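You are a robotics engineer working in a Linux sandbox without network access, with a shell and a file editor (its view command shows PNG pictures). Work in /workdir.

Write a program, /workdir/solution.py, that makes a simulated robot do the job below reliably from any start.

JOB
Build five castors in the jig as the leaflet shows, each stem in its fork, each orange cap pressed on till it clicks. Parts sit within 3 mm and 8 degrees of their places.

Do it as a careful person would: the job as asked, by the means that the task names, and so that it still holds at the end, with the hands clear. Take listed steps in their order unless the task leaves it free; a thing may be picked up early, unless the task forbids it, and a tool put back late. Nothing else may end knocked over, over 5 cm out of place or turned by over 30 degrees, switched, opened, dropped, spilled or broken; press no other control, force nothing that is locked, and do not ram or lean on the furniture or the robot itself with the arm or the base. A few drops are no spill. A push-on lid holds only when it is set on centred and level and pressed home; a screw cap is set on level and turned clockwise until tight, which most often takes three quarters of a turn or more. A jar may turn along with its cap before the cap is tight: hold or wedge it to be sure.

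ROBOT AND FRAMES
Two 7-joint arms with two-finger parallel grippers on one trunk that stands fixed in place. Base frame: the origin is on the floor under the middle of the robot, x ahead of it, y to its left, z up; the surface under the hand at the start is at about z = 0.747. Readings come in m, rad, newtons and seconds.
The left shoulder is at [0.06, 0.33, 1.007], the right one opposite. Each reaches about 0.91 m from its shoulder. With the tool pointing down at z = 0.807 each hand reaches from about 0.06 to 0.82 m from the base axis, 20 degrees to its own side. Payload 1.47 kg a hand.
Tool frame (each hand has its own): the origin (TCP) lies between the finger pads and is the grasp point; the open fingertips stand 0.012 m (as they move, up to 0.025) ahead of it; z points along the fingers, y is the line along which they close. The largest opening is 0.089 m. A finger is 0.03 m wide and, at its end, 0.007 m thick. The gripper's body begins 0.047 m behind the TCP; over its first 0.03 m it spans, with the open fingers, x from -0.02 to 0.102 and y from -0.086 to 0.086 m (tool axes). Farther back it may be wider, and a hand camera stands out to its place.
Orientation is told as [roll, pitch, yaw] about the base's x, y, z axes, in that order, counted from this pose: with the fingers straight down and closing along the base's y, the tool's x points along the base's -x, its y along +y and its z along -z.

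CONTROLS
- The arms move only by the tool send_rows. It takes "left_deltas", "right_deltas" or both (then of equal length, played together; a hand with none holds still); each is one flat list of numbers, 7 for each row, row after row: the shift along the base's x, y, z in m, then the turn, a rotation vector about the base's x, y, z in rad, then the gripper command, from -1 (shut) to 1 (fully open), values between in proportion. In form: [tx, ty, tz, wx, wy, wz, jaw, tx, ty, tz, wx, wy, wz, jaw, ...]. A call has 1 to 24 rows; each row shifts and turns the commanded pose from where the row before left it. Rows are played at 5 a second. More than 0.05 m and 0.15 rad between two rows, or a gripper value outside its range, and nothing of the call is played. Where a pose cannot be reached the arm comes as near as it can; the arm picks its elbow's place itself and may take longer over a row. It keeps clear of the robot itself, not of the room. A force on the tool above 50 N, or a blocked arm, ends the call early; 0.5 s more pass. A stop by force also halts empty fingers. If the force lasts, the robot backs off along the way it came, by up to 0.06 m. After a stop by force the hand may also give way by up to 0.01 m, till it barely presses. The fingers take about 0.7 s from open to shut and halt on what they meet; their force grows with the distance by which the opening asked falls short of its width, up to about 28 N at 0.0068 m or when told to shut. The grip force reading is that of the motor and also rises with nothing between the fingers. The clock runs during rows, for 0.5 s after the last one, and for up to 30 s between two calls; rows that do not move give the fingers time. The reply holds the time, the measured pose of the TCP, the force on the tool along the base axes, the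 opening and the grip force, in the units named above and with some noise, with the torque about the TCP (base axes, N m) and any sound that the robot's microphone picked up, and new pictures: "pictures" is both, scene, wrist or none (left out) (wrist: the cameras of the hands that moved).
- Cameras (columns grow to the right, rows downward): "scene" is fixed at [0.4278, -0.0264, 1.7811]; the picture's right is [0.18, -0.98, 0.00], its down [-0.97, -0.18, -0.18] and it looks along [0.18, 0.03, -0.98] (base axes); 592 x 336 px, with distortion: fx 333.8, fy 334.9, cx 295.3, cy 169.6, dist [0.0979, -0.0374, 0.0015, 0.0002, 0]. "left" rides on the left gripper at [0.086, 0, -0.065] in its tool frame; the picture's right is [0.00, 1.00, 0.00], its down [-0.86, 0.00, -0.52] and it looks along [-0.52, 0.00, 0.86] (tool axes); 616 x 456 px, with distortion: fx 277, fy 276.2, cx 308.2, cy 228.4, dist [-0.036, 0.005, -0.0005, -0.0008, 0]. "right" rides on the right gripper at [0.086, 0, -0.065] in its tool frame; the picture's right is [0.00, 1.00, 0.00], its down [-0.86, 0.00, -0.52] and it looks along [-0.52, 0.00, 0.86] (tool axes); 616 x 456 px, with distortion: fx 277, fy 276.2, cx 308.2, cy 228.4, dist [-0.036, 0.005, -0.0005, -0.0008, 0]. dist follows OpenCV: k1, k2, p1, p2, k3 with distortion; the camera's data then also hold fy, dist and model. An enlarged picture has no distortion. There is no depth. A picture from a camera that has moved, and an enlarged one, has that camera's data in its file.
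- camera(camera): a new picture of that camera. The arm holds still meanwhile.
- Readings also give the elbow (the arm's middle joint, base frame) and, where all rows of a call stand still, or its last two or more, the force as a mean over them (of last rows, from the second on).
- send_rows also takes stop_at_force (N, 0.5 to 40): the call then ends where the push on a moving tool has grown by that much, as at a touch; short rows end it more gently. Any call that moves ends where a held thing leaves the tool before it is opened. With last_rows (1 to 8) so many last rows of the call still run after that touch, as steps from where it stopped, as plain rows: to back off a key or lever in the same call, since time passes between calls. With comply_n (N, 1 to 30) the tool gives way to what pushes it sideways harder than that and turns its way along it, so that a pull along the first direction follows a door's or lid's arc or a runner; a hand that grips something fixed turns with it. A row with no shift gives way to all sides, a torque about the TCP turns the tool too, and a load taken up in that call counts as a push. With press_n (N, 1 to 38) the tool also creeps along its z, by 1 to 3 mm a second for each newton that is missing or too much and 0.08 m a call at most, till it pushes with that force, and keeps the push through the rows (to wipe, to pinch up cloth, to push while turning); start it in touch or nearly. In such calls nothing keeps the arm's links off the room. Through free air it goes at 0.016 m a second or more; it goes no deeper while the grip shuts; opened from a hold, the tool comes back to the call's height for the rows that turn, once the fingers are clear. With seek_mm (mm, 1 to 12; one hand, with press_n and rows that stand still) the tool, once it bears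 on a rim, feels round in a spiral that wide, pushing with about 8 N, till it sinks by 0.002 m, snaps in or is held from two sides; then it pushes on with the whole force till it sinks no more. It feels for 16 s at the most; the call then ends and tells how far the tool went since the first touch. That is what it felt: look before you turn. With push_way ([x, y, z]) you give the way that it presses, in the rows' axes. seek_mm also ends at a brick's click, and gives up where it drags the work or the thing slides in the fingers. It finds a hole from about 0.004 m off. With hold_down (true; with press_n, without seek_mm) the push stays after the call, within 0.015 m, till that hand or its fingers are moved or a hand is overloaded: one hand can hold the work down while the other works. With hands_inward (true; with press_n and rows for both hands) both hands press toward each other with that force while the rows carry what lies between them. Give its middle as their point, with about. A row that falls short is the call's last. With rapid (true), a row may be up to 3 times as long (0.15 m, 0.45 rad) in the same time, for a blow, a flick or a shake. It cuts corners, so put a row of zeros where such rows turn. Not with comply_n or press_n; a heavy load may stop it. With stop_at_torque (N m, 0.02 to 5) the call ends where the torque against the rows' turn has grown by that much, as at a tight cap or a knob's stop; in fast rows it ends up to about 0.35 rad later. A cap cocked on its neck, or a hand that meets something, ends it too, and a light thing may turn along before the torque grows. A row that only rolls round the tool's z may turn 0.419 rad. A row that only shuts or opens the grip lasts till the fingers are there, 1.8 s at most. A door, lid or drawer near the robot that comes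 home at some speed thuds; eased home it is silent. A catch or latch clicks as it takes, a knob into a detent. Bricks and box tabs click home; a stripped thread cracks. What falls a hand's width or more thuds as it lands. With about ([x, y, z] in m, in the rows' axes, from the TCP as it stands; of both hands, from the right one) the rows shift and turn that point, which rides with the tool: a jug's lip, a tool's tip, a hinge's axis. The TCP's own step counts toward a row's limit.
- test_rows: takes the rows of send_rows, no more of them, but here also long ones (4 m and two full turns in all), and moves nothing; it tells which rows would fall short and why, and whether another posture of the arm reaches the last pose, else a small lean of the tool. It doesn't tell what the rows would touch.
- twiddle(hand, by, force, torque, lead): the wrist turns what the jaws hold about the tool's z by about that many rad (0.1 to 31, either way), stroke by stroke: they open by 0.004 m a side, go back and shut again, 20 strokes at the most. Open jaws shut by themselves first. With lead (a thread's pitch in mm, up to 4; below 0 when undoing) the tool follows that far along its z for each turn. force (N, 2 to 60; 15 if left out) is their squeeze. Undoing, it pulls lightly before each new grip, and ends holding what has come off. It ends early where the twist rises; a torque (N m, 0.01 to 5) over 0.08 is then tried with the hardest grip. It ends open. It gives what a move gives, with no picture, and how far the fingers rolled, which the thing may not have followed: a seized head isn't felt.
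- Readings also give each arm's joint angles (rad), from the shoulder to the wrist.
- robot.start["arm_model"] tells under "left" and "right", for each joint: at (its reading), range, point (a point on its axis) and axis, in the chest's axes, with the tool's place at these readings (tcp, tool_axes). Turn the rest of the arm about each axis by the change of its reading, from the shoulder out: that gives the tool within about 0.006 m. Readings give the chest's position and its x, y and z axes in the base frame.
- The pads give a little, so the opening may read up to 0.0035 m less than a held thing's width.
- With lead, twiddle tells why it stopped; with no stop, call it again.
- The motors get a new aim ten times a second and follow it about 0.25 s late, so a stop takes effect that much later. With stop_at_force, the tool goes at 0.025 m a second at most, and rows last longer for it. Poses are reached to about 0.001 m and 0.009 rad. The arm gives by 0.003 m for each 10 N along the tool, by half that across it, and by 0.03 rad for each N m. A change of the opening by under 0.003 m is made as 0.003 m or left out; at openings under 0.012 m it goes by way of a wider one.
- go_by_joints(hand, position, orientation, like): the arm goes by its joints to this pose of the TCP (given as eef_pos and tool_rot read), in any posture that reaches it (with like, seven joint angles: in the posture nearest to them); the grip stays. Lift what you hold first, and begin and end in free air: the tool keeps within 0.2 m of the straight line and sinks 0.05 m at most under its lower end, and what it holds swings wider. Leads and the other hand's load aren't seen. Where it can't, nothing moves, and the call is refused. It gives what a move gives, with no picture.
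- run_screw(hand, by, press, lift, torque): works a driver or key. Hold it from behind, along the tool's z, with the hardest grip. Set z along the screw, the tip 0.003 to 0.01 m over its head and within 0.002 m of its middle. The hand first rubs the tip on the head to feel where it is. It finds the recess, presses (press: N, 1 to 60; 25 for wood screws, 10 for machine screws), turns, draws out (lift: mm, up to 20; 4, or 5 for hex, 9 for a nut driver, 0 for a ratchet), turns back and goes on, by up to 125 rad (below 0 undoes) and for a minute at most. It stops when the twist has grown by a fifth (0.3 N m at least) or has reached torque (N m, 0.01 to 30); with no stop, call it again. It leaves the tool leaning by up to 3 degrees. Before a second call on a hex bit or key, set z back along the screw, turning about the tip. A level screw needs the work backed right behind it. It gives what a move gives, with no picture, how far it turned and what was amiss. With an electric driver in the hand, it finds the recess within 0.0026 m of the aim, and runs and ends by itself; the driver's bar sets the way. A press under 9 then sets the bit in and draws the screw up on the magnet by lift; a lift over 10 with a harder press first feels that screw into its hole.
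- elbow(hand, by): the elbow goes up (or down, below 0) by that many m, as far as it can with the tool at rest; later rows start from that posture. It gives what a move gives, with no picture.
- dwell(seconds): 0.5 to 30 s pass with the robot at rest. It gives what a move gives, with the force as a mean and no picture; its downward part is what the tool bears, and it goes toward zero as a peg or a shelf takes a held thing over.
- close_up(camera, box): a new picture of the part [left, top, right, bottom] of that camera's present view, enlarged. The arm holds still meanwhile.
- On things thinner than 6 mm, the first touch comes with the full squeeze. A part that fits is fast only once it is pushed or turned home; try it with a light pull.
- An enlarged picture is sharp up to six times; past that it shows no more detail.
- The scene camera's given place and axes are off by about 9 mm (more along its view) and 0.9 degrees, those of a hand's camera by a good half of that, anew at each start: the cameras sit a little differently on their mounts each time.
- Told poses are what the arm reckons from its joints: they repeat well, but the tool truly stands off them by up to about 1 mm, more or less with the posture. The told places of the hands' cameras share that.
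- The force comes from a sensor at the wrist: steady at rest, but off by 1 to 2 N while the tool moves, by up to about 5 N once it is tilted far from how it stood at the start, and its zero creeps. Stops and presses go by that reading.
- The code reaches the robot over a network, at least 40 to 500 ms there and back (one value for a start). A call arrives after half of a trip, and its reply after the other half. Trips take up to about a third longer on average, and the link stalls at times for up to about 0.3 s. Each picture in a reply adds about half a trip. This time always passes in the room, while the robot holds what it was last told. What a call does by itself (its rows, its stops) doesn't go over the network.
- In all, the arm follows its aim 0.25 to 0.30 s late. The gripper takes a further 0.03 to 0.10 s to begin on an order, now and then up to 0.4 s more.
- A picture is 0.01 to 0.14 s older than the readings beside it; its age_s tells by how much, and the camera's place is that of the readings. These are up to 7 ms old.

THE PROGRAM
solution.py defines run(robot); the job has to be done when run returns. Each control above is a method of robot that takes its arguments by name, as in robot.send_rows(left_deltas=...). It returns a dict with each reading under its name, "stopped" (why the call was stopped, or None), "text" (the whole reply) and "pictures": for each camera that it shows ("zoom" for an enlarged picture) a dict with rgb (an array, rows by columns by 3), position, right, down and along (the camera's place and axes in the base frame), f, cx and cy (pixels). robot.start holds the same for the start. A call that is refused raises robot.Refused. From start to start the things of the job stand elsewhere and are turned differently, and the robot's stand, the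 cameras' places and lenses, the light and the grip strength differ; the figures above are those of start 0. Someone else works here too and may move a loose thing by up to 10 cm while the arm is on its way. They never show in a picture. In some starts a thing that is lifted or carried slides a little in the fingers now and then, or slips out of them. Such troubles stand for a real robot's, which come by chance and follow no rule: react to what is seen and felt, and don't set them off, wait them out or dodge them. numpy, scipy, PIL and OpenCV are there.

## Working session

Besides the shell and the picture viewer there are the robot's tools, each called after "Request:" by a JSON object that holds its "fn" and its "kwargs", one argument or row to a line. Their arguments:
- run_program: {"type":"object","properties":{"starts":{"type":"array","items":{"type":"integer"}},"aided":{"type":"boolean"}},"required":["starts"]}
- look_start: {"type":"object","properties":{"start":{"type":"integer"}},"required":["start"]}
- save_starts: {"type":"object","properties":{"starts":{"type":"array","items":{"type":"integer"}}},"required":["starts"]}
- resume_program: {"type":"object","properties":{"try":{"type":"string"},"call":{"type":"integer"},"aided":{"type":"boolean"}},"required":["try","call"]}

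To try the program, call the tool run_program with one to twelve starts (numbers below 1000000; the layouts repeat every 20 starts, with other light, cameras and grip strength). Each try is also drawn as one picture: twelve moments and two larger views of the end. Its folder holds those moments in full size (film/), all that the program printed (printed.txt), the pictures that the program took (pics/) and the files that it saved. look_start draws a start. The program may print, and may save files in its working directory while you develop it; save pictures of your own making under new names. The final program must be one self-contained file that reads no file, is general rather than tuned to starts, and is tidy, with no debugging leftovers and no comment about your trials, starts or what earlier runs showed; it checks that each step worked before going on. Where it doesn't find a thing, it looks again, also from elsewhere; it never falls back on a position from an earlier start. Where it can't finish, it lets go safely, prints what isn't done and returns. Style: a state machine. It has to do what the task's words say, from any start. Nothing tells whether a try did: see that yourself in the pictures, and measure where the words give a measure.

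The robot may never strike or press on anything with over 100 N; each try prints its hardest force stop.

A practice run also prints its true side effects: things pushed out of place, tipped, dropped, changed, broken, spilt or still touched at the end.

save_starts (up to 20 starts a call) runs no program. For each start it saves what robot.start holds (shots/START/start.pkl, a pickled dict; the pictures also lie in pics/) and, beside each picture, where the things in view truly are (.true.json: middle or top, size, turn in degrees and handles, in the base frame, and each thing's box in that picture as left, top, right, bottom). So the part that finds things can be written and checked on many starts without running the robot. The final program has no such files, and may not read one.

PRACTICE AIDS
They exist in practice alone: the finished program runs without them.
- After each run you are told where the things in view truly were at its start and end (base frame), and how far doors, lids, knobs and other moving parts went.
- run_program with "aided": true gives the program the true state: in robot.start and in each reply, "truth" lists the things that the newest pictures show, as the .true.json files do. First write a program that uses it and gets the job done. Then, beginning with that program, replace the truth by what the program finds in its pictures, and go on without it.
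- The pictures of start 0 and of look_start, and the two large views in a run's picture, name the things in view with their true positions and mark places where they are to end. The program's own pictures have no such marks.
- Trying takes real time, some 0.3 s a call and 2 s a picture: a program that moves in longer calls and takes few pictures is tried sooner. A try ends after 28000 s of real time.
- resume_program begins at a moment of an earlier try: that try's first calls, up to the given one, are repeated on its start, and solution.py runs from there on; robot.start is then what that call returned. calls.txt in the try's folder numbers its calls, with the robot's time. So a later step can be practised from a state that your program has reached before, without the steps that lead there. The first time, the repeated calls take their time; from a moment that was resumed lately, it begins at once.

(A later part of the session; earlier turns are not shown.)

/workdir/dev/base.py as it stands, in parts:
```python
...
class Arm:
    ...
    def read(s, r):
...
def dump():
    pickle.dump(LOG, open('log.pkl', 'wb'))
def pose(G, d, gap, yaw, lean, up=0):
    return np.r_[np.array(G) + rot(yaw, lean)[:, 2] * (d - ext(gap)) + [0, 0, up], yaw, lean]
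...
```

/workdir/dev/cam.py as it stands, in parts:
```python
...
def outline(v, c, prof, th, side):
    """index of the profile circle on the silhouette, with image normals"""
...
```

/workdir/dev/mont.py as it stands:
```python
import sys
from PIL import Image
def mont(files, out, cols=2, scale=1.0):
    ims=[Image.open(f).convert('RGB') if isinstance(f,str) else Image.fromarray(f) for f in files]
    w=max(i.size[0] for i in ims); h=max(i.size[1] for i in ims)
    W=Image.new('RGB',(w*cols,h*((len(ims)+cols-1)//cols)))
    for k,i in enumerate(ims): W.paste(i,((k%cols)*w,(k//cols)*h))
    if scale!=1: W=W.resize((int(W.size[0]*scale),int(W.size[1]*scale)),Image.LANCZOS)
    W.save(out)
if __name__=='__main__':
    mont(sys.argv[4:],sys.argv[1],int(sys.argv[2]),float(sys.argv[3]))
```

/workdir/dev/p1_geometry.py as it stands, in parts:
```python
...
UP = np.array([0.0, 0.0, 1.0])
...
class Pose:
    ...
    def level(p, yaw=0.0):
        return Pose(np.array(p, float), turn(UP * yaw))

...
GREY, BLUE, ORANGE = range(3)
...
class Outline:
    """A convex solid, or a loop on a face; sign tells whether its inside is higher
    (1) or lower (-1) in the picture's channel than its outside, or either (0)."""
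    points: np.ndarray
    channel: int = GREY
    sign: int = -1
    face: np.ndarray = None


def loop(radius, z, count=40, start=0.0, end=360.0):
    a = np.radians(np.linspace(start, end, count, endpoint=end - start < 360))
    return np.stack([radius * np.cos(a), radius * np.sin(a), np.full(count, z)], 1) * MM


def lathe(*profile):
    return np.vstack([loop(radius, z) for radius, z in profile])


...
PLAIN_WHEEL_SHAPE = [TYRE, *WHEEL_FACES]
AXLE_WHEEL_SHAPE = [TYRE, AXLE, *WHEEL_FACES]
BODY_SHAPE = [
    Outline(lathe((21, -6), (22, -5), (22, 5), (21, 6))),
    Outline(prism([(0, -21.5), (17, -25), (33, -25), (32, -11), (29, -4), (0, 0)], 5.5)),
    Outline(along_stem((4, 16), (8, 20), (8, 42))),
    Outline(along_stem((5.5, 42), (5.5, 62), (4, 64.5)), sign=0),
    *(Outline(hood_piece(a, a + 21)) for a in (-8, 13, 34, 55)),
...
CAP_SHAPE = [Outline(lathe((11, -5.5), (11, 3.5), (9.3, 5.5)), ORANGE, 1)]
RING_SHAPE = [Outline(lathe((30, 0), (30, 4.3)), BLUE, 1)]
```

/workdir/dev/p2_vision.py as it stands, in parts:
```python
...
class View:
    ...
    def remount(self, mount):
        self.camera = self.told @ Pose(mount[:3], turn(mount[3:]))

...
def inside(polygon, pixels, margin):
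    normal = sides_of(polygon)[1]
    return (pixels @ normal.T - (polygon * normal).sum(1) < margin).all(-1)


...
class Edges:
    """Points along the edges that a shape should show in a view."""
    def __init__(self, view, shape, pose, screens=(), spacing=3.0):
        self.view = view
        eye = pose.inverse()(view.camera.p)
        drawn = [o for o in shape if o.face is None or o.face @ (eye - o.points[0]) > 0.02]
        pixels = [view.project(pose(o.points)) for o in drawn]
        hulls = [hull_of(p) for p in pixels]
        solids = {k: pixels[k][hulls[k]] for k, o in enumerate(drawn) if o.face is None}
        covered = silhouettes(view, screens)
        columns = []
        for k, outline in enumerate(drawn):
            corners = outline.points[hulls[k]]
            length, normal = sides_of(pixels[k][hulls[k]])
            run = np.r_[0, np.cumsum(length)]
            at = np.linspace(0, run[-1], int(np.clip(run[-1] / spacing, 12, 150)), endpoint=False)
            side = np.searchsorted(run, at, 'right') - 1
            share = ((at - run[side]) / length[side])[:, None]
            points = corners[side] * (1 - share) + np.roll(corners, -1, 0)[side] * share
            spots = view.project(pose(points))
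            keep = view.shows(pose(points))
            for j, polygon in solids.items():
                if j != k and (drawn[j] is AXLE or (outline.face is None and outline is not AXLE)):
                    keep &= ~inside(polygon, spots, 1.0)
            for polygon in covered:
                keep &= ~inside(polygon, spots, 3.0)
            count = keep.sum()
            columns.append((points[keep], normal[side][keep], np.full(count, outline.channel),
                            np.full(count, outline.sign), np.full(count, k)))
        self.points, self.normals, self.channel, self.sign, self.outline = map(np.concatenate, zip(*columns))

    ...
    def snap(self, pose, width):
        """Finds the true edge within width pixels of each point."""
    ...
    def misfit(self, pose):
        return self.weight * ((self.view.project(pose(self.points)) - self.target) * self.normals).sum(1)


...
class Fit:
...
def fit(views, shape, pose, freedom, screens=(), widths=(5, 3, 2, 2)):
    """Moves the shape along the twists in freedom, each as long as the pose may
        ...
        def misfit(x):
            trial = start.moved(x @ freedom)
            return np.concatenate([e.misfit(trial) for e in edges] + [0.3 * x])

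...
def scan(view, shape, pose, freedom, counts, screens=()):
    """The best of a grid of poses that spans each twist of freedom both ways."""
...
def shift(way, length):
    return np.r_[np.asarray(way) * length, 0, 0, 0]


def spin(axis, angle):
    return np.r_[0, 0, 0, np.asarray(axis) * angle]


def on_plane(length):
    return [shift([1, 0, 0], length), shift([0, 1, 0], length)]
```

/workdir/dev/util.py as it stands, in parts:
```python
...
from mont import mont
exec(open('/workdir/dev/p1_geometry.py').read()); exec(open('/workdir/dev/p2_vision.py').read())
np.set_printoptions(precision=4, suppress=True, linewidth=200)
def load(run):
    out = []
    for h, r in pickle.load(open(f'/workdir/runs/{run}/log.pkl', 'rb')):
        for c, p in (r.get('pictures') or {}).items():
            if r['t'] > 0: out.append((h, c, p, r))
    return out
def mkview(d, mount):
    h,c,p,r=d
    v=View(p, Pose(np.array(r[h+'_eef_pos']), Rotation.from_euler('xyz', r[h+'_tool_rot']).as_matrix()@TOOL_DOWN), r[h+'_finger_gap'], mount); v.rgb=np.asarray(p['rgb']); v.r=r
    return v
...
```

Request:
{"fn": "run_program", "kwargs": {
  "starts": [1,5,6,8,15,16],
  "aided": true
}}

```text
start 1: the program ran to its end; ended at 50 s after 19 calls; force stops 0; side effects: none; picture: runs/006_start1/film.png
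truly, at the start (base frame, m): axle wheel middle [0.489, 0.158, 0.777], turned -90.0 degrees; castor body middle [0.496, -0.218, 0.767], turned -180.0 degrees; plain wheel middle [0.491, 0.234, 0.756], turned -86.0 degrees; axle wheel middle [0.566, 0.164, 0.777], turned -82.0 degrees; castor body middle [0.576, -0.218, 0.767], turned -180.0 degrees; plain wheel middle [0.564, 0.251, 0.756], turned -89.0 degrees; axle wheel middle [0.64, 0.175, 0.777], turned -85.0 degrees; castor body middle [0.656, -0.218, 0.767], turned -180.0 degrees; plain wheel middle [0.663, 0.25, 0.756], turned -92.0 degrees; axle wheel middle [0.739, 0.164, 0.777], turned -91.0 degrees; castor body middle [0.736, -0.218, 0.767], turned -180.0 degrees; plain wheel middle [0.745, 0.249, 0.756], turned -82.0 degrees; axle wheel middle [0.813, 0.164, 0.777], turned -85.0 degrees; castor body middle [0.816, -0.218, 0.767], turned -180.0 degrees; plain wheel middle [0.815, 0.243, 0.756], turned -90.0 degrees; axle cap middle [0.513, -0.292, 0.753], turned -92.0 degrees
truly, at the end (base frame, m): axle wheel middle [0.489, 0.158, 0.777], turned -90.0 degrees; castor body middle [0.496, -0.218, 0.767], turned -180.0 degrees; plain wheel middle [0.491, 0.234, 0.756], turned -86.0 degrees; axle wheel middle [0.566, 0.164, 0.777], turned -82.0 degrees; castor body middle [0.576, -0.218, 0.767], turned -180.0 degrees; plain wheel middle [0.564, 0.251, 0.756], turned -89.0 degrees; axle wheel middle [0.64, 0.175, 0.777], turned -85.0 degrees; castor body middle [0.656, -0.218, 0.767], turned -180.0 degrees; plain wheel middle [0.663, 0.25, 0.756], turned -92.0 degrees; axle wheel middle [0.739, 0.164, 0.777], turned -91.0 degrees; castor body middle [0.736, -0.218, 0.767], turned -180.0 degrees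; plain wheel middle [0.745, 0.249, 0.756], turned -82.0 degrees; axle wheel middle [0.813, 0.164, 0.777], turned -85.0 degrees; castor body middle [0.816, -0.218, 0.767], turned -180.0 degrees; plain wheel middle [0.815, 0.243, 0.756], turned -90.0 degrees; axle cap middle [0.513, -0.292, 0.753], turned -92.0 degrees
left  ['left hand out of reach, approached as far as the arm can: row 6 (row 6: joint 1 at its end (1 is at the shoulder); short by 0.003 m and 0.052 rad)']
right  ['right hand out of reach, approached as far as the arm can: row 2 (row 2: joint 7 at its end (1 is at the shoulder); short by 0.017 m and 0.122 rad)']
right  ['right hand out of reach, approached as far as the arm can: row 1 (row 1: joint 7 at its end (1 is at the shoulder); short by 0.005 m and 0.122 rad)']
right  ['right hand out of reach, approached as far as the arm can: row 1 (row 1: joint 7 at its end (1 is at the shoulder); short by 0.005 m and 0.122 rad)']
right  ['right hand out of reach, approached as far as the arm can: row 1 (row 1: joint 7 at its end (1 is at the shoulder); short by 0.001 m and 0.122 rad)']
right  ['right hand out of reach, approached as far as the arm can: row 1 (row 1: joint 7 at its end (1 is at the shoulder); short by 0.001 m and 0.122 rad)']

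start 5: the program ran to its end; ended at 34 s after 19 calls; force stops 0; side effects: none; picture: runs/006_start5/film.png
truly, at the start (base frame, m): axle wheel middle [0.496, 0.162, 0.777], turned -103.0 degrees; castor body middle [0.496, -0.218, 0.767], turned -180.0 degrees; plain wheel middle [0.488, 0.25, 0.756], turned -88.0 degrees; axle wheel middle [0.579, 0.17, 0.777], turned -112.0 degrees; castor body middle [0.576, -0.218, 0.767], turned -180.0 degrees; plain wheel middle [0.586, 0.254, 0.756], turned -91.0 degrees; axle wheel middle [0.654, 0.167, 0.777], turned -86.0 degrees; castor body middle [0.656, -0.218, 0.767], turned -180.0 degrees; plain wheel middle [0.655, 0.243, 0.756], turned -90.0 degrees; axle wheel middle [0.736, 0.157, 0.777], turned -90.0 degrees; castor body middle [0.736, -0.218, 0.767], turned -180.0 degrees; plain wheel middle [0.74, 0.243, 0.756], turned -97.0 degrees; axle wheel middle [0.807, 0.169, 0.777], turned -84.0 degrees; castor body middle [0.816, -0.218, 0.767], turned -180.0 degrees; plain wheel middle [0.815, 0.243, 0.756], turned -90.0 degrees; axle cap middle [0.528, -0.291, 0.753], turned -108.0 degrees
truly, at the end (base frame, m): axle wheel middle [0.496, 0.162, 0.777], turned -103.0 degrees; castor body middle [0.496, -0.218, 0.767], turned -180.0 degrees; plain wheel middle [0.488, 0.25, 0.756], turned -88.0 degrees; axle wheel middle [0.579, 0.17, 0.777], turned -112.0 degrees; castor body middle [0.576, -0.218, 0.767], turned -180.0 degrees; plain wheel middle [0.586, 0.254, 0.756], turned -91.0 degrees; axle wheel middle [0.654, 0.167, 0.777], turned -86.0 degrees; castor body middle [0.656, -0.218, 0.767], turned -180.0 degrees; plain wheel middle [0.655, 0.243, 0.756], turned -90.0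 degrees; axle wheel middle [0.736, 0.157, 0.777], turned -90.0 degrees; castor body middle [0.736, -0.218, 0.767], turned -180.0 degrees; plain wheel middle [0.74, 0.243, 0.756], turned -97.0 degrees; axle wheel middle [0.807, 0.169, 0.777], turned -84.0 degrees; castor body middle [0.816, -0.218, 0.767], turned -180.0 degrees; plain wheel middle [0.815, 0.243, 0.756], turned -90.0 degrees; axle cap middle [0.583, -0.291, 0.753], turned -102.0 degrees
left  ['left hand out of reach, approached as far as the arm can: row 15 (row 15: the arm would meet the other arm; short by 0.004 m and 0.0 rad)']
left  ['left hand out of reach, approached as far as the arm can: row 1 (row 1: the arm would meet the other arm; short by 0.027 m and 0.105 rad)']
left  ['left hand out of reach, approached as far as the arm can: row 1 (row 1: the arm would meet the other arm; short by 0.034 m and 0.052 rad)']
left  ['left hand out of reach, approached as far as the arm can: row 1 (row 1: the arm would meet the other arm; short by 0.012 m and 0.122 rad)']
left  ['left hand out of reach, approached as far as the arm can: row 1 (row 1: the arm would meet the other arm; short by 0.007 m and 0.122 rad)']
left  ['left hand out of reach, approached as far as the arm can: row 1 (row 1: the arm would meet the other arm; short by 0.005 m and 0.122 rad)']
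right  ['right hand out of reach, approached as far as the arm can: row 11 (row 11: the arm would meet the other arm; short by 0.017 m and 0.017 rad)']
right  ['right hand out of reach, approached as far as the arm can: row 1 (row 1: joint 7 at its end (1 is at the shoulder); short by 0.009 m and 0.07 rad)']
right  ['right hand out of reach, approached as far as the arm can: row 1 (row 1: joint 7 at its end (1 is at the shoulder); short by 0.005 m and 0.122 rad)']
right  ['right hand out of reach, approached as far as the arm can: row 1 (row 1: joint 7 at its end (1 is at the shoulder); short by 0.005 m and 0.122 rad)']
right  ['right hand out of reach, approached as far as the arm can: row 1 (row 1: joint 7 at its end (1 is at the shoulder); short by 0.001 m and 0.122 rad)']
right  ['right hand out of reach, approached as far as the arm can: row 1 (row 1: joint 7 at its end (1 is at the shoulder); short by 0.001 m and 0.122 rad)']

start 6: the program ran to its end; ended at 56 s after 20 calls; force stops 0; side effects: none; picture: runs/006_start6/film.png
truly, at the start (base frame, m): axle wheel middle [0.503, 0.153, 0.777], turned -91.0 degrees; castor body middle [0.496, -0.218, 0.767], turned -180.0 degrees; plain wheel middle [0.5, 0.239, 0.756], turned -92.0 degrees; axle wheel middle [0.573, 0.153, 0.777], turned -89.0 degrees; castor body middle [0.576, -0.218, 0.767], turned -180.0 degrees; plain wheel middle [0.57, 0.242, 0.756], turned -99.0 degrees; axle wheel middle [0.67, 0.162, 0.777], turned -90.0 degrees; castor body middle [0.656, -0.218, 0.767], turned -180.0 degrees; plain wheel middle [0.66, 0.238, 0.756], turned -94.0 degrees; axle wheel middle [0.747, 0.16, 0.777], turned -85.0 degrees; castor body middle [0.736, -0.218, 0.767], turned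 -180.0 degrees; plain wheel middle [0.734, 0.24, 0.756], turned -72.0 degrees; axle wheel middle [0.815, 0.163, 0.777], turned -90.0 degrees; castor body middle [0.816, -0.218, 0.767], turned -180.0 degrees; plain wheel middle [0.816, 0.252, 0.756], turned -84.0 degrees; axle cap middle [0.543, -0.291, 0.753], turned -102.0 degrees
truly, at the end (base frame, m): axle wheel middle [0.503, 0.153, 0.777], turned -91.0 degrees; castor body middle [0.496, -0.218, 0.767], turned -180.0 degrees; plain wheel middle [0.5, 0.239, 0.756], turned -92.0 degrees; axle wheel middle [0.573, 0.153, 0.777], turned -89.0 degrees; castor body middle [0.576, -0.218, 0.767], turned -180.0 degrees; plain wheel middle [0.57, 0.242, 0.756], turned -99.0 degrees; axle wheel middle [0.67, 0.162, 0.777], turned -90.0 degrees; castor body middle [0.656, -0.218, 0.767], turned -180.0 degrees; plain wheel middle [0.66, 0.238, 0.756], turned -94.0 degrees; axle wheel middle [0.747, 0.16, 0.777], turned -85.0 degrees; castor body middle [0.736, -0.218, 0.767], turned -180.0 degrees; plain wheel middle [0.734, 0.24, 0.756], turned -72.0 degrees; axle wheel middle [0.815, 0.163, 0.777], turned -90.0 degrees; castor body middle [0.816, -0.218, 0.767], turned -180.0 degrees; plain wheel middle [0.816, 0.252, 0.756], turned -84.0 degrees; axle cap middle [0.543, -0.291, 0.753], turned -102.0 degrees

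start 8: the program ran to its end; ended at 45 s after 19 calls; force stops 0; side effects: none; picture: runs/006_start8/film.png
truly, at the start (base frame, m): axle wheel middle [0.492, 0.171, 0.777], turned -87.0 degrees; castor body middle [0.496, -0.218, 0.767], turned -180.0 degrees; plain wheel middle [0.497, 0.247, 0.756], turned -90.0 degrees; axle wheel middle [0.561, 0.175, 0.777], turned -87.0 degrees; castor body middle [0.576, -0.218, 0.767], turned -180.0 degrees; plain wheel middle [0.575, 0.243, 0.756], turned -90.0 degrees; axle wheel middle [0.634, 0.175, 0.777], turned -95.0 degrees; castor body middle [0.656, -0.218, 0.767], turned -180.0 degrees; plain wheel middle [0.641, 0.251, 0.756], turned -93.0 degrees; axle wheel middle [0.72, 0.176, 0.777], turned -90.0 degrees; castor body middle [0.736, -0.218, 0.767], turned -180.0 degrees; plain wheel middle [0.735, 0.243, 0.756], turned -90.0 degrees; axle wheel middle [0.794, 0.151, 0.777], turned -90.0 degrees; castor body middle [0.816, -0.218, 0.767], turned -180.0 degrees; plain wheel middle [0.811, 0.244, 0.756], turned -74.0 degrees; axle cap middle [0.527, -0.305, 0.753], turned -91.0 degrees
truly, at the end (base frame, m): castor body middle [0.496, -0.218, 0.767], turned -180.0 degrees; castor body middle [0.576, -0.218, 0.767], turned -180.0 degrees; axle wheel middle [0.634, 0.175, 0.777], turned -95.0 degrees; castor body middle [0.656, -0.218, 0.767], turned -180.0 degrees; plain wheel middle [0.641, 0.251, 0.756], turned -93.0 degrees; axle wheel middle [0.72, 0.176, 0.777], turned -90.0 degrees; castor body middle [0.736, -0.218, 0.767], turned -180.0 degrees; plain wheel middle [0.735, 0.243, 0.756], turned -90.0 degrees; axle wheel middle [0.794, 0.151, 0.777], turned -90.0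 degrees; castor body middle [0.816, -0.218, 0.767], turned -180.0 degrees; plain wheel middle [0.811, 0.244, 0.756], turned -74.0 degrees; axle cap middle [0.527, -0.305, 0.753], turned -91.0 degrees; axle cap middle [0.609, -0.303, 0.753], turned -81.0 degrees; axle cap middle [0.703, -0.303, 0.753], turned -87.0 degrees; axle cap middle [0.751, -0.295, 0.753], turned -94.0 degrees; axle cap middle [0.823, -0.301, 0.753], turned -77.0 degrees
right  ['right hand out of reach, approached as far as the arm can: row 2 (row 2: joint 7 at its end (1 is at the shoulder); short by 0.018 m and 0.14 rad)']
right  ['right hand out of reach, approached as far as the arm can: row 1 (row 1: joint 7 at its end (1 is at the shoulder); short by 0.005 m and 0.122 rad)']
right  ['right hand out of reach, approached as far as the arm can: row 1 (row 1: joint 7 at its end (1 is at the shoulder); short by 0.005 m and 0.122 rad)']
right  ['right hand out of reach, approached as far as the arm can: row 1 (row 1: joint 7 at its end (1 is at the shoulder); short by 0.001 m and 0.122 rad)']
right  ['right hand out of reach, approached as far as the arm can: row 1 (row 1: joint 7 at its end (1 is at the shoulder); short by 0.001 m and 0.122 rad)']

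start 15: the program ran to its end; ended at 58 s after 20 calls; force stops 0; side effects: none; picture: runs/006_start15/film.png
truly, at the start (base frame, m): axle wheel middle [0.499, 0.166, 0.777], turned -94.0 degrees; castor body middle [0.496, -0.218, 0.767], turned -180.0 degrees; plain wheel middle [0.499, 0.242, 0.756], turned -91.0 degrees; axle wheel middle [0.573, 0.159, 0.777], turned -85.0 degrees; castor body middle [0.576, -0.218, 0.767], turned -180.0 degrees; plain wheel middle [0.586, 0.239, 0.756], turned -100.0 degrees; axle wheel middle [0.663, 0.152, 0.777], turned -89.0 degrees; castor body middle [0.656, -0.218, 0.767], turned -180.0 degrees; plain wheel middle [0.664, 0.241, 0.756], turned -92.0 degrees; axle wheel middle [0.739, 0.167, 0.777], turned -85.0 degrees; castor body middle [0.736, -0.218, 0.767], turned -180.0 degrees; plain wheel middle [0.747, 0.243, 0.756], turned -89.0 degrees; axle wheel middle [0.815, 0.163, 0.777], turned -90.0 degrees; castor body middle [0.816, -0.218, 0.767], turned -180.0 degrees; plain wheel middle [0.815, 0.243, 0.756], turned -90.0 degrees; axle cap middle [0.504, -0.305, 0.753], turned -98.0 degrees
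truly, at the end (base frame, m): axle wheel middle [0.499, 0.166, 0.777], turned -94.0 degrees; castor body middle [0.496, -0.218, 0.767], turned -180.0 degrees; plain wheel middle [0.499, 0.242, 0.756], turned -91.0 degrees; axle wheel middle [0.573, 0.159, 0.777], turned -85.0 degrees; castor body middle [0.576, -0.218, 0.767], turned -180.0 degrees; plain wheel middle [0.586, 0.239, 0.756], turned -100.0 degrees; axle wheel middle [0.663, 0.152, 0.777], turned -89.0 degrees; castor body middle [0.656, -0.218, 0.767], turned -180.0 degrees; plain wheel middle [0.664, 0.241, 0.756], turned -92.0 degrees; axle wheel middle [0.739, 0.167, 0.777], turned -85.0 degrees; castor body middle [0.736, -0.218, 0.767], turned -180.0 degrees; plain wheel middle [0.747, 0.243, 0.756], turned -89.0 degrees; axle wheel middle [0.815, 0.163, 0.777], turned -90.0 degrees; castor body middle [0.816, -0.218, 0.767], turned -180.0 degrees; plain wheel middle [0.815, 0.243, 0.756], turned -90.0 degrees; axle cap middle [0.504, -0.305, 0.753], turned -98.0 degrees
right  ['right hand out of reach, approached as far as the arm can: row 9 (row 9: joint 1 at its end (1 is at the shoulder); short by 0.007 m and 0.122 rad)']

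start 16: the program ran to its end; ended at 62 s after 20 calls; force stops 0; side effects: none; picture: runs/006_start16/film.png
truly, at the start (base frame, m): axle wheel middle [0.505, 0.163, 0.777], turned -96.0 degrees; castor body middle [0.496, -0.218, 0.767], turned -180.0 degrees; plain wheel middle [0.508, 0.237, 0.756], turned -88.0 degrees; axle wheel middle [0.577, 0.171, 0.777], turned -89.0 degrees; castor body middle [0.576, -0.218, 0.767], turned -180.0 degrees; plain wheel middle [0.575, 0.243, 0.756], turned -90.0 degrees; axle wheel middle [0.652, 0.176, 0.777], turned -93.0 degrees; castor body middle [0.656, -0.218, 0.767], turned -180.0 degrees; plain wheel middle [0.65, 0.247, 0.756], turned -91.0 degrees; axle wheel middle [0.733, 0.17, 0.777], turned -94.0 degrees; castor body middle [0.736, -0.218, 0.767], turned -180.0 degrees; plain wheel middle [0.723, 0.25, 0.756], turned -92.0 degrees; axle wheel middle [0.803, 0.176, 0.777], turned -88.0 degrees; castor body middle [0.816, -0.218, 0.767], turned -180.0 degrees; plain wheel middle [0.799, 0.245, 0.756], turned -96.0 degrees; axle cap middle [0.536, -0.288, 0.753], turned -85.0 degrees
truly, at the end (base frame, m): axle wheel middle [0.505, 0.163, 0.777], turned -96.0 degrees; castor body middle [0.496, -0.218, 0.767], turned -180.0 degrees; plain wheel middle [0.508, 0.237, 0.756], turned -88.0 degrees; axle wheel middle [0.577, 0.171, 0.777], turned -89.0 degrees; castor body middle [0.576, -0.218, 0.767], turned -180.0 degrees; plain wheel middle [0.575, 0.243, 0.756], turned -90.0 degrees; axle wheel middle [0.652, 0.176, 0.777], turned -93.0 degrees; castor body middle [0.656, -0.218, 0.767], turned -180.0 degrees; plain wheel middle [0.65, 0.247, 0.756], turned -91.0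 degrees; axle wheel middle [0.733, 0.17, 0.777], turned -94.0 degrees; castor body middle [0.736, -0.218, 0.767], turned -180.0 degrees; plain wheel middle [0.723, 0.25, 0.756], turned -92.0 degrees; axle wheel middle [0.803, 0.176, 0.777], turned -88.0 degrees; castor body middle [0.816, -0.218, 0.767], turned -180.0 degrees; plain wheel middle [0.799, 0.245, 0.756], turned -96.0 degrees; axle cap middle [0.536, -0.288, 0.753], turned -85.0 degrees
right  ['right hand out of reach, approached as far as the arm can: row 9 (row 9: joint 1 at its end (1 is at the shoulder); short by 0.007 m and 0.122 rad)']
```

```bash
cd /workdir; ls runs
```

```text
002_start0
003_start0
004_start0
005_start0
006_start1
006_start15
006_start16
006_start5
006_start6
006_start8
```

```bash
cd /workdir; cat > dev/m6.py <<'EOF'
import pickle,numpy as np
np.set_printoptions(precision=2,suppress=True,linewidth=200)
for i in range(20):
  s=pickle.load(open(f'shots/{i}/start.pkl','rb'))
  print(i,np.array(s['left_joint angles']),np.array(s['left_elbow']),np.array(s['right_joint angles']),np.array(s['right_elbow']))
for run in ('006_start6','006_start16'):
  print(run)
  for h,r in pickle.load(open(f'runs/{run}/log.pkl','rb')):
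    print(h[0],np.array(r[h+'_eef_pos']),np.array(r[h+'_tool_rot']),np.array(r[h+'_joint angles']),np.array(r[h+'_elbow']))
EOF
python3 dev/m6.py
```

```text
0 [ 0.65 -0.38 -0.27  2.08 -0.1   1.42 -2.72] [0.02 0.38 1.3 ] [-1.09  0.6   1.58  1.8  -0.61  1.38 -2.52] [ 0.18 -0.45  1.25]
1 [ 2.08 -0.58 -1.62  1.79 -0.6   1.36 -2.55] [0.18 0.45 1.25] [-0.91 -0.26  0.15  1.94  0.04  1.46  2.37] [ 0.05 -0.31  1.3 ]
2 [ 1.59 -0.49 -1.16  2.07 -0.46  1.31 -2.54] [0.11 0.45 1.28] [-0.91 -0.27  0.15  1.98  0.04  1.42  2.37] [ 0.05 -0.3   1.3 ]
3 [ 1.29 -0.42 -0.93  2.08 -0.35  1.34 -2.66] [0.07 0.43 1.29] [ 1.38 -0.59 -0.83  2.2  -0.43  1.38 -2.42] [ 0.07 -0.47  1.27]
4 [ 1.21 -0.37 -0.69  2.09 -0.24  1.35 -2.53] [0.07 0.41 1.29] [ 1.45 -0.38 -0.86  2.05 -0.3   1.35 -2.46] [ 0.09 -0.41  1.29]
5 [-0.93 -0.26  0.14  1.95  0.04  1.45  2.34] [0.05 0.3  1.3 ] [-0.69  0.13 -0.05  1.76  0.01  1.25  2.4 ] [ 0.13 -0.39  1.29]
6 [ 0.7  -0.23 -0.24  2.05 -0.06  1.32 -2.66] [0.05 0.35 1.3 ] [ 1.32 -0.25 -1.    2.11 -0.23  1.18 -2.72] [ 0.09 -0.39  1.3 ]
7 [ 1.63 -0.46 -1.2   2.07 -0.45  1.28 -2.53] [0.12 0.44 1.28] [ 1.7  -0.71 -1.09  2.13 -0.62  1.42 -2.3 ] [ 0.13 -0.49  1.25]
8 [ 0.69 -0.2  -0.23  2.14 -0.05  1.2  -2.66] [0.06 0.35 1.3 ] [-0.68  0.14 -0.06  1.78  0.01  1.22  2.4 ] [ 0.13 -0.39  1.29]
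9 [ 0.66 -0.37 -0.28  2.16 -0.1   1.34 -2.71] [0.02 0.38 1.3 ] [-0.91 -0.26  0.15  1.94  0.04  1.46  2.37] [ 0.05 -0.3   1.3 ]
10 [ 0.29 -0.06  0.02  2.04  0.    1.16 -2.83] [0.09 0.32 1.3 ] [-1.2   0.47  1.6   1.9  -0.49  1.29 -2.59] [ 0.16 -0.43  1.27]
11 [ 0.69 -0.21 -0.24  2.18 -0.05  1.16 -2.67] [0.06 0.35 1.3 ] [ 1.47 -0.44 -0.85  2.   -0.33  1.45 -2.44] [ 0.09 -0.43  1.29]
12 [ 0.68 -0.31 -0.26  2.12 -0.08  1.32 -2.69] [0.04 0.37 1.3 ] [ 1.38 -0.59 -0.78  2.07 -0.4   1.51 -2.43] [ 0.07 -0.47  1.27]
13 [ 0.7  -0.23 -0.24  2.07 -0.05  1.29 -2.66] [0.06 0.35 1.3 ] [ 1.42 -0.53 -0.83  2.09 -0.39  1.45 -2.42] [ 0.08 -0.45  1.28]
14 [ 0.7  -0.23 -0.24  2.05 -0.06  1.32 -2.66] [0.05 0.35 1.3 ] [ 1.49 -0.39 -0.87  1.97 -0.3   1.43 -2.44] [ 0.09 -0.41  1.29]
15 [ 0.68 -0.32 -0.27  2.18 -0.09  1.27 -2.69] [0.03 0.37 1.3 ] [ 1.38 -0.57 -0.78  2.06 -0.39  1.52 -2.43] [ 0.07 -0.46  1.27]
16 [ 0.92 -0.53 -0.31  2.13 -0.15  1.52 -2.48] [0.01 0.42 1.29] [ 1.46 -0.47 -0.85  2.04 -0.35  1.43 -2.43] [ 0.09 -0.44  1.28]
17 [ 1.39 -0.33 -1.04  2.1  -0.3   1.23 -2.67] [0.09 0.41 1.29] [ 1.44 -0.44 -0.88  2.14 -0.34  1.31 -2.44] [ 0.09 -0.43  1.29]
18 [ 1.83 -0.53 -1.32  2.02 -0.53  1.3  -2.44] [0.14 0.45 1.27] [-0.68  0.14 -0.06  1.78  0.01  1.23  2.4 ] [ 0.13 -0.39  1.29]
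19 [ 0.7  -0.19 -0.23  2.09 -0.04  1.24 -2.65] [0.06 0.34 1.3 ] [ 0.96 -0.18 -0.45  2.   -0.08  1.31 -2.6 ] [ 0.07 -0.35  1.3 ]
006_start6
l [0.44 0.16 1.05] [0. 0. 0.] [ 0.7  -0.23 -0.24  2.05 -0.06  1.32 -2.66] [0.05 0.35 1.3 ]
r [ 0.48 -0.23  0.99] [0. 0. 0.] [ 1.32 -0.25 -1.    2.11 -0.23  1.18 -2.72] [ 0.09 -0.39  1.3 ]
r [ 0.5  -0.42  0.97] [-0.   0.  -0.6] [ 1.11 -0.22 -1.24  2.1  -0.23  1.13 -2.56] [ 0.08 -0.39  1.3 ]
l [ 0.54 -0.02  0.93] [ 0.  -0.   0.1] [ 0.74  0.45 -0.14  1.55  0.06  1.14 -2.45] [0.19 0.22 1.25]
l [ 0.51 -0.02  0.88] [-0.  -0.4  0.1] [ 0.98  0.29 -0.26  2.05 -0.41  0.58 -1.97] [0.14 0.23 1.27]
l [ 0.57 -0.01  0.85] [ 0.  -0.   0.3] [ 0.71  0.61 -0.15  1.54  0.1   1.   -2.31] [0.23 0.2  1.22]
l [ 0.55 -0.06  0.89] [ 0.   -0.35  1.5 ] [ 1.01  0.89 -0.44  1.02  0.05  1.5  -0.96] [0.21 0.12 1.16]
l [0.55 0.03 0.89] [0.  0.3 1.5] [ 0.72  0.39 -0.29  1.83  0.51  0.89 -1.5 ] [0.19 0.24 1.26]
l [ 0.54 -0.02  0.88] [ 0.  -0.   2.9] [ 1.12  0.58 -0.61  1.62  0.37  1.06  0.16] [0.17 0.17 1.23]
l [0.56 0.2  0.85] [0.  0.  0.2] [ 0.54  0.31 -0.31  2.    0.13  0.85 -2.79] [0.19 0.27 1.27]
l [0.71 0.2  0.87] [-0.01 -0.25  0.11] [ 0.43  0.59 -0.27  1.61  0.1   0.73 -2.88] [0.25 0.26 1.22]
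l [0.5  0.42 0.97] [ 0.  -0.   0.6] [ 0.33 -0.08 -0.51  2.11 -0.05  1.1  -2.71] [0.09 0.35 1.3 ]
r [ 0.54 -0.02  0.93] [ 0. -0. -0.] [ 1.26  0.5  -0.84  1.66  0.4   1.16 -2.82] [ 0.15 -0.18  1.25]
r [ 0.51 -0.02  0.88] [ 0.  -0.4  0. ] [ 1.68  0.35 -1.04  2.21  0.11  0.43 -2.52] [ 0.09 -0.2   1.27]
r [ 0.57 -0.03  0.85] [ 0.   0.  -0.3] [ 1.11  0.67 -0.73  1.63  0.5   1.03 -2.62] [ 0.19 -0.15  1.21]
r [0.55 0.02 0.89] [-0.   -0.35 -1.5 ] [ 1.32  0.96 -1.    1.24  0.45  1.46 -1.22] [ 0.17 -0.09  1.15]
r [ 0.55 -0.06  0.89] [ 0.01  0.3  -1.5 ] [ 1.24  0.52 -0.98  1.87  0.85  1.06 -1.77] [ 0.16 -0.18  1.25]
r [ 0.54 -0.02  0.88] [-0.01  0.   -2.9 ] [ 1.49  0.83 -1.22  1.71  0.84  1.22 -0.19] [ 0.13 -0.1   1.19]
r [ 0.55 -0.01  0.87] [0.   0.   1.92] [ 1.51  1.04 -1.36  1.62  1.04  1.37  1.23] [ 0.13 -0.07  1.15]
r [ 0.56 -0.14  0.86] [-0.   -0.   -1.25] [ 1.24  0.55 -1.    1.92  0.56  0.98 -1.91] [ 0.16 -0.18  1.24]
r [ 0.56 -0.21  0.85] [0.   0.   0.29] [-0.27  0.34  0.52  2.01 -0.22  0.85 -3.06] [ 0.2  -0.34  1.27]
r [ 0.71 -0.22  0.87] [-0.   -0.25  0.3 ] [-0.28  0.61  0.53  1.63 -0.38  0.74 -3.05] [ 0.27 -0.36  1.22]
006_start16
l [0.35 0.18 1.1 ] [0. 0. 0.] [ 0.92 -0.53 -0.31  2.13 -0.15  1.52 -2.48] [0.01 0.42 1.29]
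r [ 0.43 -0.18  1.06] [0. 0. 0.] [ 1.46 -0.47 -0.85  2.04 -0.35  1.43 -2.43] [ 0.09 -0.44  1.28]
r [ 0.5  -0.42  0.97] [ 0.  -0.  -0.6] [ 1.3  -0.42 -1.35  2.09 -0.45  1.19 -2.39] [ 0.08 -0.45  1.28]
l [ 0.54 -0.02  0.93] [-0.   0.   0.1] [ 0.88  0.46 -0.32  1.54  0.16  1.16 -2.51] [0.18 0.2  1.25]
l [ 0.51 -0.02  0.88] [ 0.01 -0.4   0.1 ] [ 1.22  0.32 -0.5   2.05 -0.3   0.57 -2.04] [0.13 0.21 1.27]
l [ 0.57 -0.01  0.85] [-0.01  0.    0.3 ] [ 0.81  0.63 -0.29  1.54  0.21  1.   -2.38] [0.22 0.19 1.22]
l [ 0.55 -0.06  0.89] [ 0.   -0.35  1.5 ] [ 1.08  0.92 -0.57  1.01  0.15  1.51 -1.01] [0.21 0.11 1.15]
l [0.55 0.03 0.89] [-0.01  0.3   1.5 ] [ 0.89  0.41 -0.48  1.83  0.6   0.92 -1.55] [0.18 0.22 1.26]
l [ 0.54 -0.02  0.88] [ 0.  -0.   2.9] [ 1.24  0.64 -0.78  1.62  0.5   1.09  0.08] [0.16 0.15 1.22]
l [0.56 0.2  0.85] [0.01 0.   0.2 ] [ 0.65  0.32 -0.43  2.    0.17  0.85 -2.81] [0.18 0.26 1.27]
l [0.71 0.2  0.87] [-0.   -0.25  0.1 ] [ 0.56  0.61 -0.43  1.6   0.24  0.75 -2.97] [0.25 0.24 1.22]
l [0.5  0.42 0.97] [ 0.  -0.   0.6] [ 0.48 -0.09 -0.67  2.11 -0.07  1.1  -2.69] [0.09 0.35 1.3 ]
r [ 0.54 -0.02  0.93] [-0. -0.  0.] [ 2.86 -0.64 -2.03  1.64 -0.6   1.25 -2.19] [ 0.26 -0.34  1.23]
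r [ 0.51 -0.02  0.88] [ 0.  -0.4  0. ] [ 2.78 -0.39 -2.06  2.14 -0.98  0.71 -1.78] [ 0.2  -0.33  1.27]
r [ 0.57 -0.03  0.85] [ 0.  -0.  -0.3] [ 2.94 -0.8  -2.16  1.62 -0.72  1.12 -1.87] [ 0.29 -0.33  1.19]
r [0.55 0.01 0.88] [ 0.   -0.27 -1.26] [ 3.06 -1.24 -1.61  1.37 -1.4   1.82 -0.62] [ 0.34 -0.3   1.1 ]
r [ 0.55 -0.07  0.89] [-0.   0.3 -1.5] [ 2.45 -1.49 -1.38  1.81 -1.3   1.47 -0.5 ] [ 0.32 -0.48  1.04]
r [ 0.54 -0.02  0.88] [ 0.   0.  -2.9] [ 2.72 -1.25 -1.55  1.66 -1.25  1.57  1.  ] [ 0.34 -0.39  1.1 ]
r [ 0.54 -0.01  0.87] [0.   0.   1.92] [ 2.79 -1.15 -1.68  1.61 -1.15  1.46  2.43] [ 0.33 -0.37  1.12]
r [ 0.56 -0.15  0.86] [ 0.    0.   -1.25] [ 2.39 -1.39 -1.45  1.85 -1.37  1.64 -0.77] [ 0.3  -0.49  1.06]
r [ 0.56 -0.22  0.85] [ 0.   -0.01  0.3 ] [ 2.23 -1.49 -1.39  1.91 -1.44  1.71 -2.42] [ 0.28 -0.53  1.04]
r [ 0.71 -0.22  0.87] [-0.   -0.24  0.31] [ 2.41 -1.5  -1.41  1.53 -1.62  1.52 -2.64] [ 0.31 -0.49  1.04]
```

```bash
cd /workdir; python3 - <<'EOF'
s=open('dev/p1_geometry.py').read()
s=s.replace('''    face: np.ndarray = None
''','''    face: np.ndarray = None
    hole: bool = False
''')
s=s.replace("RING_SHAPE = [Outline(lathe((30, 0), (30, 4.3)), BLUE, 1)]","""RING_SHAPE = [Outline(lathe((30, 0), (30, 4.3)), BLUE, 1),
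              Outline(loop(25.6, 0), BLUE, -1, UP, hole=True), Outline(loop(26.1, 4.3), BLUE, -1, UP, hole=True)]""")
open('dev/p1_geometry.py','w').write(s)
s=open('dev/p2_vision.py').read()
s=s.replace("""            for polygon in covered:
""","""            for j, other in enumerate(drawn):
                if j != k and outline.hole and other.hole:
                    keep &= inside(pixels[j][hulls[j]], spots, 0.0)
            for polygon in covered:
""")
open('dev/p2_vision.py','w').write(s)
EOF
cat > dev/m7.py <<'EOF'
from util import *
import time
RINGS = np.array([[.505, -.105], [.505, -.02], [.505, .065], [.61, -.0625], [.61, .0225]])
def calib(ds, mode):
    V=[mkview(d,np.zeros(6)) for d in ds]
    x=np.zeros(19)
    def poses(x):
        if mode=='rigid':
            J=Pose.level([0.55+x[7],x[8]-0.02,0.752+x[6]],x[9]); return [J@Pose.level([r[0]-0.55,r[1]+0.02,0]) for r in RINGS]
        return [Pose.level([*(r+x[7+2*j:9+2*j]),0.752+x[6]]) for j,r in enumerate(RINGS)]
    # coarse: shift of the whole pattern in each view
    T=[]
    for v in V:
        sh=[Outline(o.points+[*(r-[0.55,-0.02]),0],BLUE,1) for r in RINGS for o in RING_SHAPE[:1]]
        P,_=scan(v,sh,Pose.level([0.55,-0.02,0.752]),on_plane(0.014)+[shift(UP,0.012)],(15,15,7))
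        T.append([fit([v],RING_SHAPE,P@Pose.level([*(r-[0.55,-0.02]),0]),on_plane(0.003)+[shift(UP,0.003)]).pose for r in RINGS])
    for it,w in enumerate((2,3,2,2)):
        E=[(Edges(v,RING_SHAPE,P,spacing=5).snap(P,w),j) for k,v in enumerate(V) for j,P in enumerate(T[k] if it==0 else poses(x))]
        def f(x):
            for v in V: v.remount(x[:6])
            Ps=poses(x)
            return np.concatenate([e.misfit(Ps[j])+e.weight*e.sign*x[17] for e,j in E]+[x[:17]*20,x[17:]*0.1])
        x=least_squares(f,x,loss='cauchy',f_scale=5 if it==0 else w/5,x_scale=1e-3).x; r=f(x)
    return x,np.median(abs(r[r!=0])),np.array([p.p for p in poses(x)])
OUT={}
for run,hands in (('006_start6','lr'),('006_start15','lr'),('006_start16','lr'),('006_start8','l'),('006_start1','l')):
    D=load(run)
    for h in hands:
        ds=[d for d in D if d[0][0]==h]
        for mode in ('free','rigid'):
            t0=time.time(); x,m,P=calib(ds[:-2],mode); OUT[run,h,mode]=x
            E=[]
            for d in ds[-2:]:
                v=mkview(d,x[:6])
                for t in v.r['truth']:
                    if t['name']=='axle cap': continue
                    sh,dz={'axle wheel':(AXLE_WHEEL_SHAPE,-0.0205),'plain wheel':(PLAIN_WHEEL_SHAPE,0),'castor body':(BODY_SHAPE,0)}[t['name']]
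                    Q=Pose.level(np.array(t['centre'])+[0,0,dz+x[6]],np.radians(t['yaw']+90))
                    if t['name']=='castor body': Q.p=Q([-0.0205,-0.001,0])
                    if np.linalg.norm(Q.p[:2]-v.tool.p[:2]+[0.01,0])>0.075: continue
                    F=fit([v],sh,Q,on_plane(0.003)+[spin(UP,0.1)]); E.append((F.pose.p-Q.p)[:2]*1e3)
            print(run[4:],h,mode,np.round(x[:3]*1e3,1),np.degrees(x[3:6]).round(2),'z%.1f bias%.2f res%.2f'%(x[6]*1e3,x[17],m),np.round((P[:,:2]-RINGS)*1e3,1).ravel(),'test',np.round(np.mean(E,0),1),np.round(np.std(E,0),1),round(time.time()-t0))
pickle.dump(OUT,open('dev/cal006.pkl','wb'))
EOF
OMP_NUM_THREADS=1 python3 dev/m7.py
```

```text
start6 l free [-2.4 -3.4  1.4] [ 0.02  0.14 -0.13] z0.5 bias-0.19 res0.24 [-0.4  0.1 -0.4  0.4 -0.4  0.9  0.1  0.2  0.1  0.6] test [-1.3  0.1] [0.6 0.3] 2
start6 l rigid [-2.3 -3.7  2.2] [ 0.    0.12 -0.14] z0.4 bias-0.22 res0.27 [-0.1  0.4 -0.2  0.4 -0.2  0.4 -0.1  0.4 -0.2  0.4] test [-1.2  0.2] [0.6 0.5] 2
start6 r free [ 3.8  1.6 -8. ] [-0.08  0.17  0.22] z1.1 bias-0.29 res0.25 [-0.6  0.3 -0.6  0.6 -0.5  1.  -0.1  0.4 -0.1  0.8] test [-0.7 -0.2] [0.2 0.1] 3
start6 r rigid [ 3.7  1.5 -7.2] [-0.09  0.2   0.2 ] z1.1 bias-0.31 res0.28 [-0.3  0.6 -0.3  0.6 -0.3  0.6 -0.3  0.6 -0.3  0.6] test [-0.7 -0.4] [0.3 0.1] 3
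start15 l free [ -2.9   2.4 -10.6] [ 0.57  0.36 -0.67] z2.0 bias-0.19 res0.25 [-0.4 -0.2 -0.9  0.2 -1.3  0.7 -0.2  0.4 -0.6  0.8] test [-1.1 -0.2] [0.4 0.3] 2
start15 l rigid [-2.7  2.2 -9.8] [ 0.55  0.32 -0.68] z1.9 bias-0.23 res0.28 [-0.3  0.2 -0.6  0.2 -1.   0.2 -0.4  0.6 -0.8  0.6] test [-1.  -0.2] [0.5 0.3] 2
start15 r free [-0.3  4.4 -5.7] [-0.22 -0.11  0.2 ] z1.4 bias-0.15 res0.28 [ 0.4 -0.1  0.3  0.3  0.   0.7  0.7  0.3  0.5  0.6] test [-0.6 -0.6] [0.2 0. ] 3
start15 r rigid [-0.4  4.2 -5.1] [-0.25 -0.09  0.22] z1.5 bias-0.17 res0.32 [0.6 0.3 0.4 0.3 0.2 0.3 0.5 0.5 0.3 0.5] test [-0.5 -0.9] [0.3 0. ] 3
start16 l free [-3.8  3.8  4.8] [-0.31  0.05  0.1 ] z1.2 bias-0.07 res0.25 [ 0.  -0.2 -0.2  0.2 -0.5  0.6  0.3  0.4  0.2  0.6] test [-0.8  0. ] [0.5 0.5] 2
start16 l rigid [-3.7  3.6  5.5] [-0.32  0.03  0.07] z1.2 bias-0.09 res0.27 [ 0.2  0.2 -0.   0.2 -0.3  0.2  0.1  0.5 -0.1  0.5] test [-0.7  0.1] [0.5 0.4] 2
start16 r free [-2.9 -4.9  2.5] [ 0.38 -0.37 -0.15] z1.0 bias-0.21 res0.26 [-0.4 -0.6 -0.5 -0.2 -0.4  0.2  0.  -0.3 -0.1  0. ] test [-0.8 -1. ] [0.1 0.1] 3
start16 r rigid [-2.9 -5.1  3.3] [ 0.37 -0.35 -0.17] z0.8 bias-0.24 res0.29 [-0.2 -0.2 -0.2 -0.2 -0.3 -0.2 -0.2 -0.1 -0.3 -0.1] test [-0.7 -1.3] [0.2 0. ] 3
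start8 l free [ 4.3 -3.4 -0.8] [ 0.14 -0.25  0.01] z1.8 bias-0.02 res0.21 [-0.1  0.2 -0.1  0.5 -0.1  0.9  0.3  0.2  0.4  0.6] test [-0.9  0.3] [0.7 0.3] 2
start8 l rigid [ 4.2 -3.5 -0. ] [ 0.13 -0.25  0.02] z1.7 bias-0.06 res0.24 [0.  0.5 0.1 0.5 0.2 0.5 0.1 0.4 0.1 0.4] test [-0.8  0.4] [0.7 0.3] 2
start1 l free [0.3 2.2 2.3] [ 0.33 -0.06  0.62] z1.0 bias-0.10 res0.29 [-0.4  0.5 -0.2  0.7  0.1  1.2 -0.   0.   0.3  0.4] test [-0.5  0.2] [0.7 0.3] 2
start1 l rigid [0.4 2.1 2.9] [ 0.32 -0.1   0.6 ] z0.9 bias-0.14 res0.31 [-0.4  0.7 -0.   0.7  0.3  0.7 -0.2  0.3  0.1  0.3] test [-0.4  0.2] [0.8 0.3] 2
```

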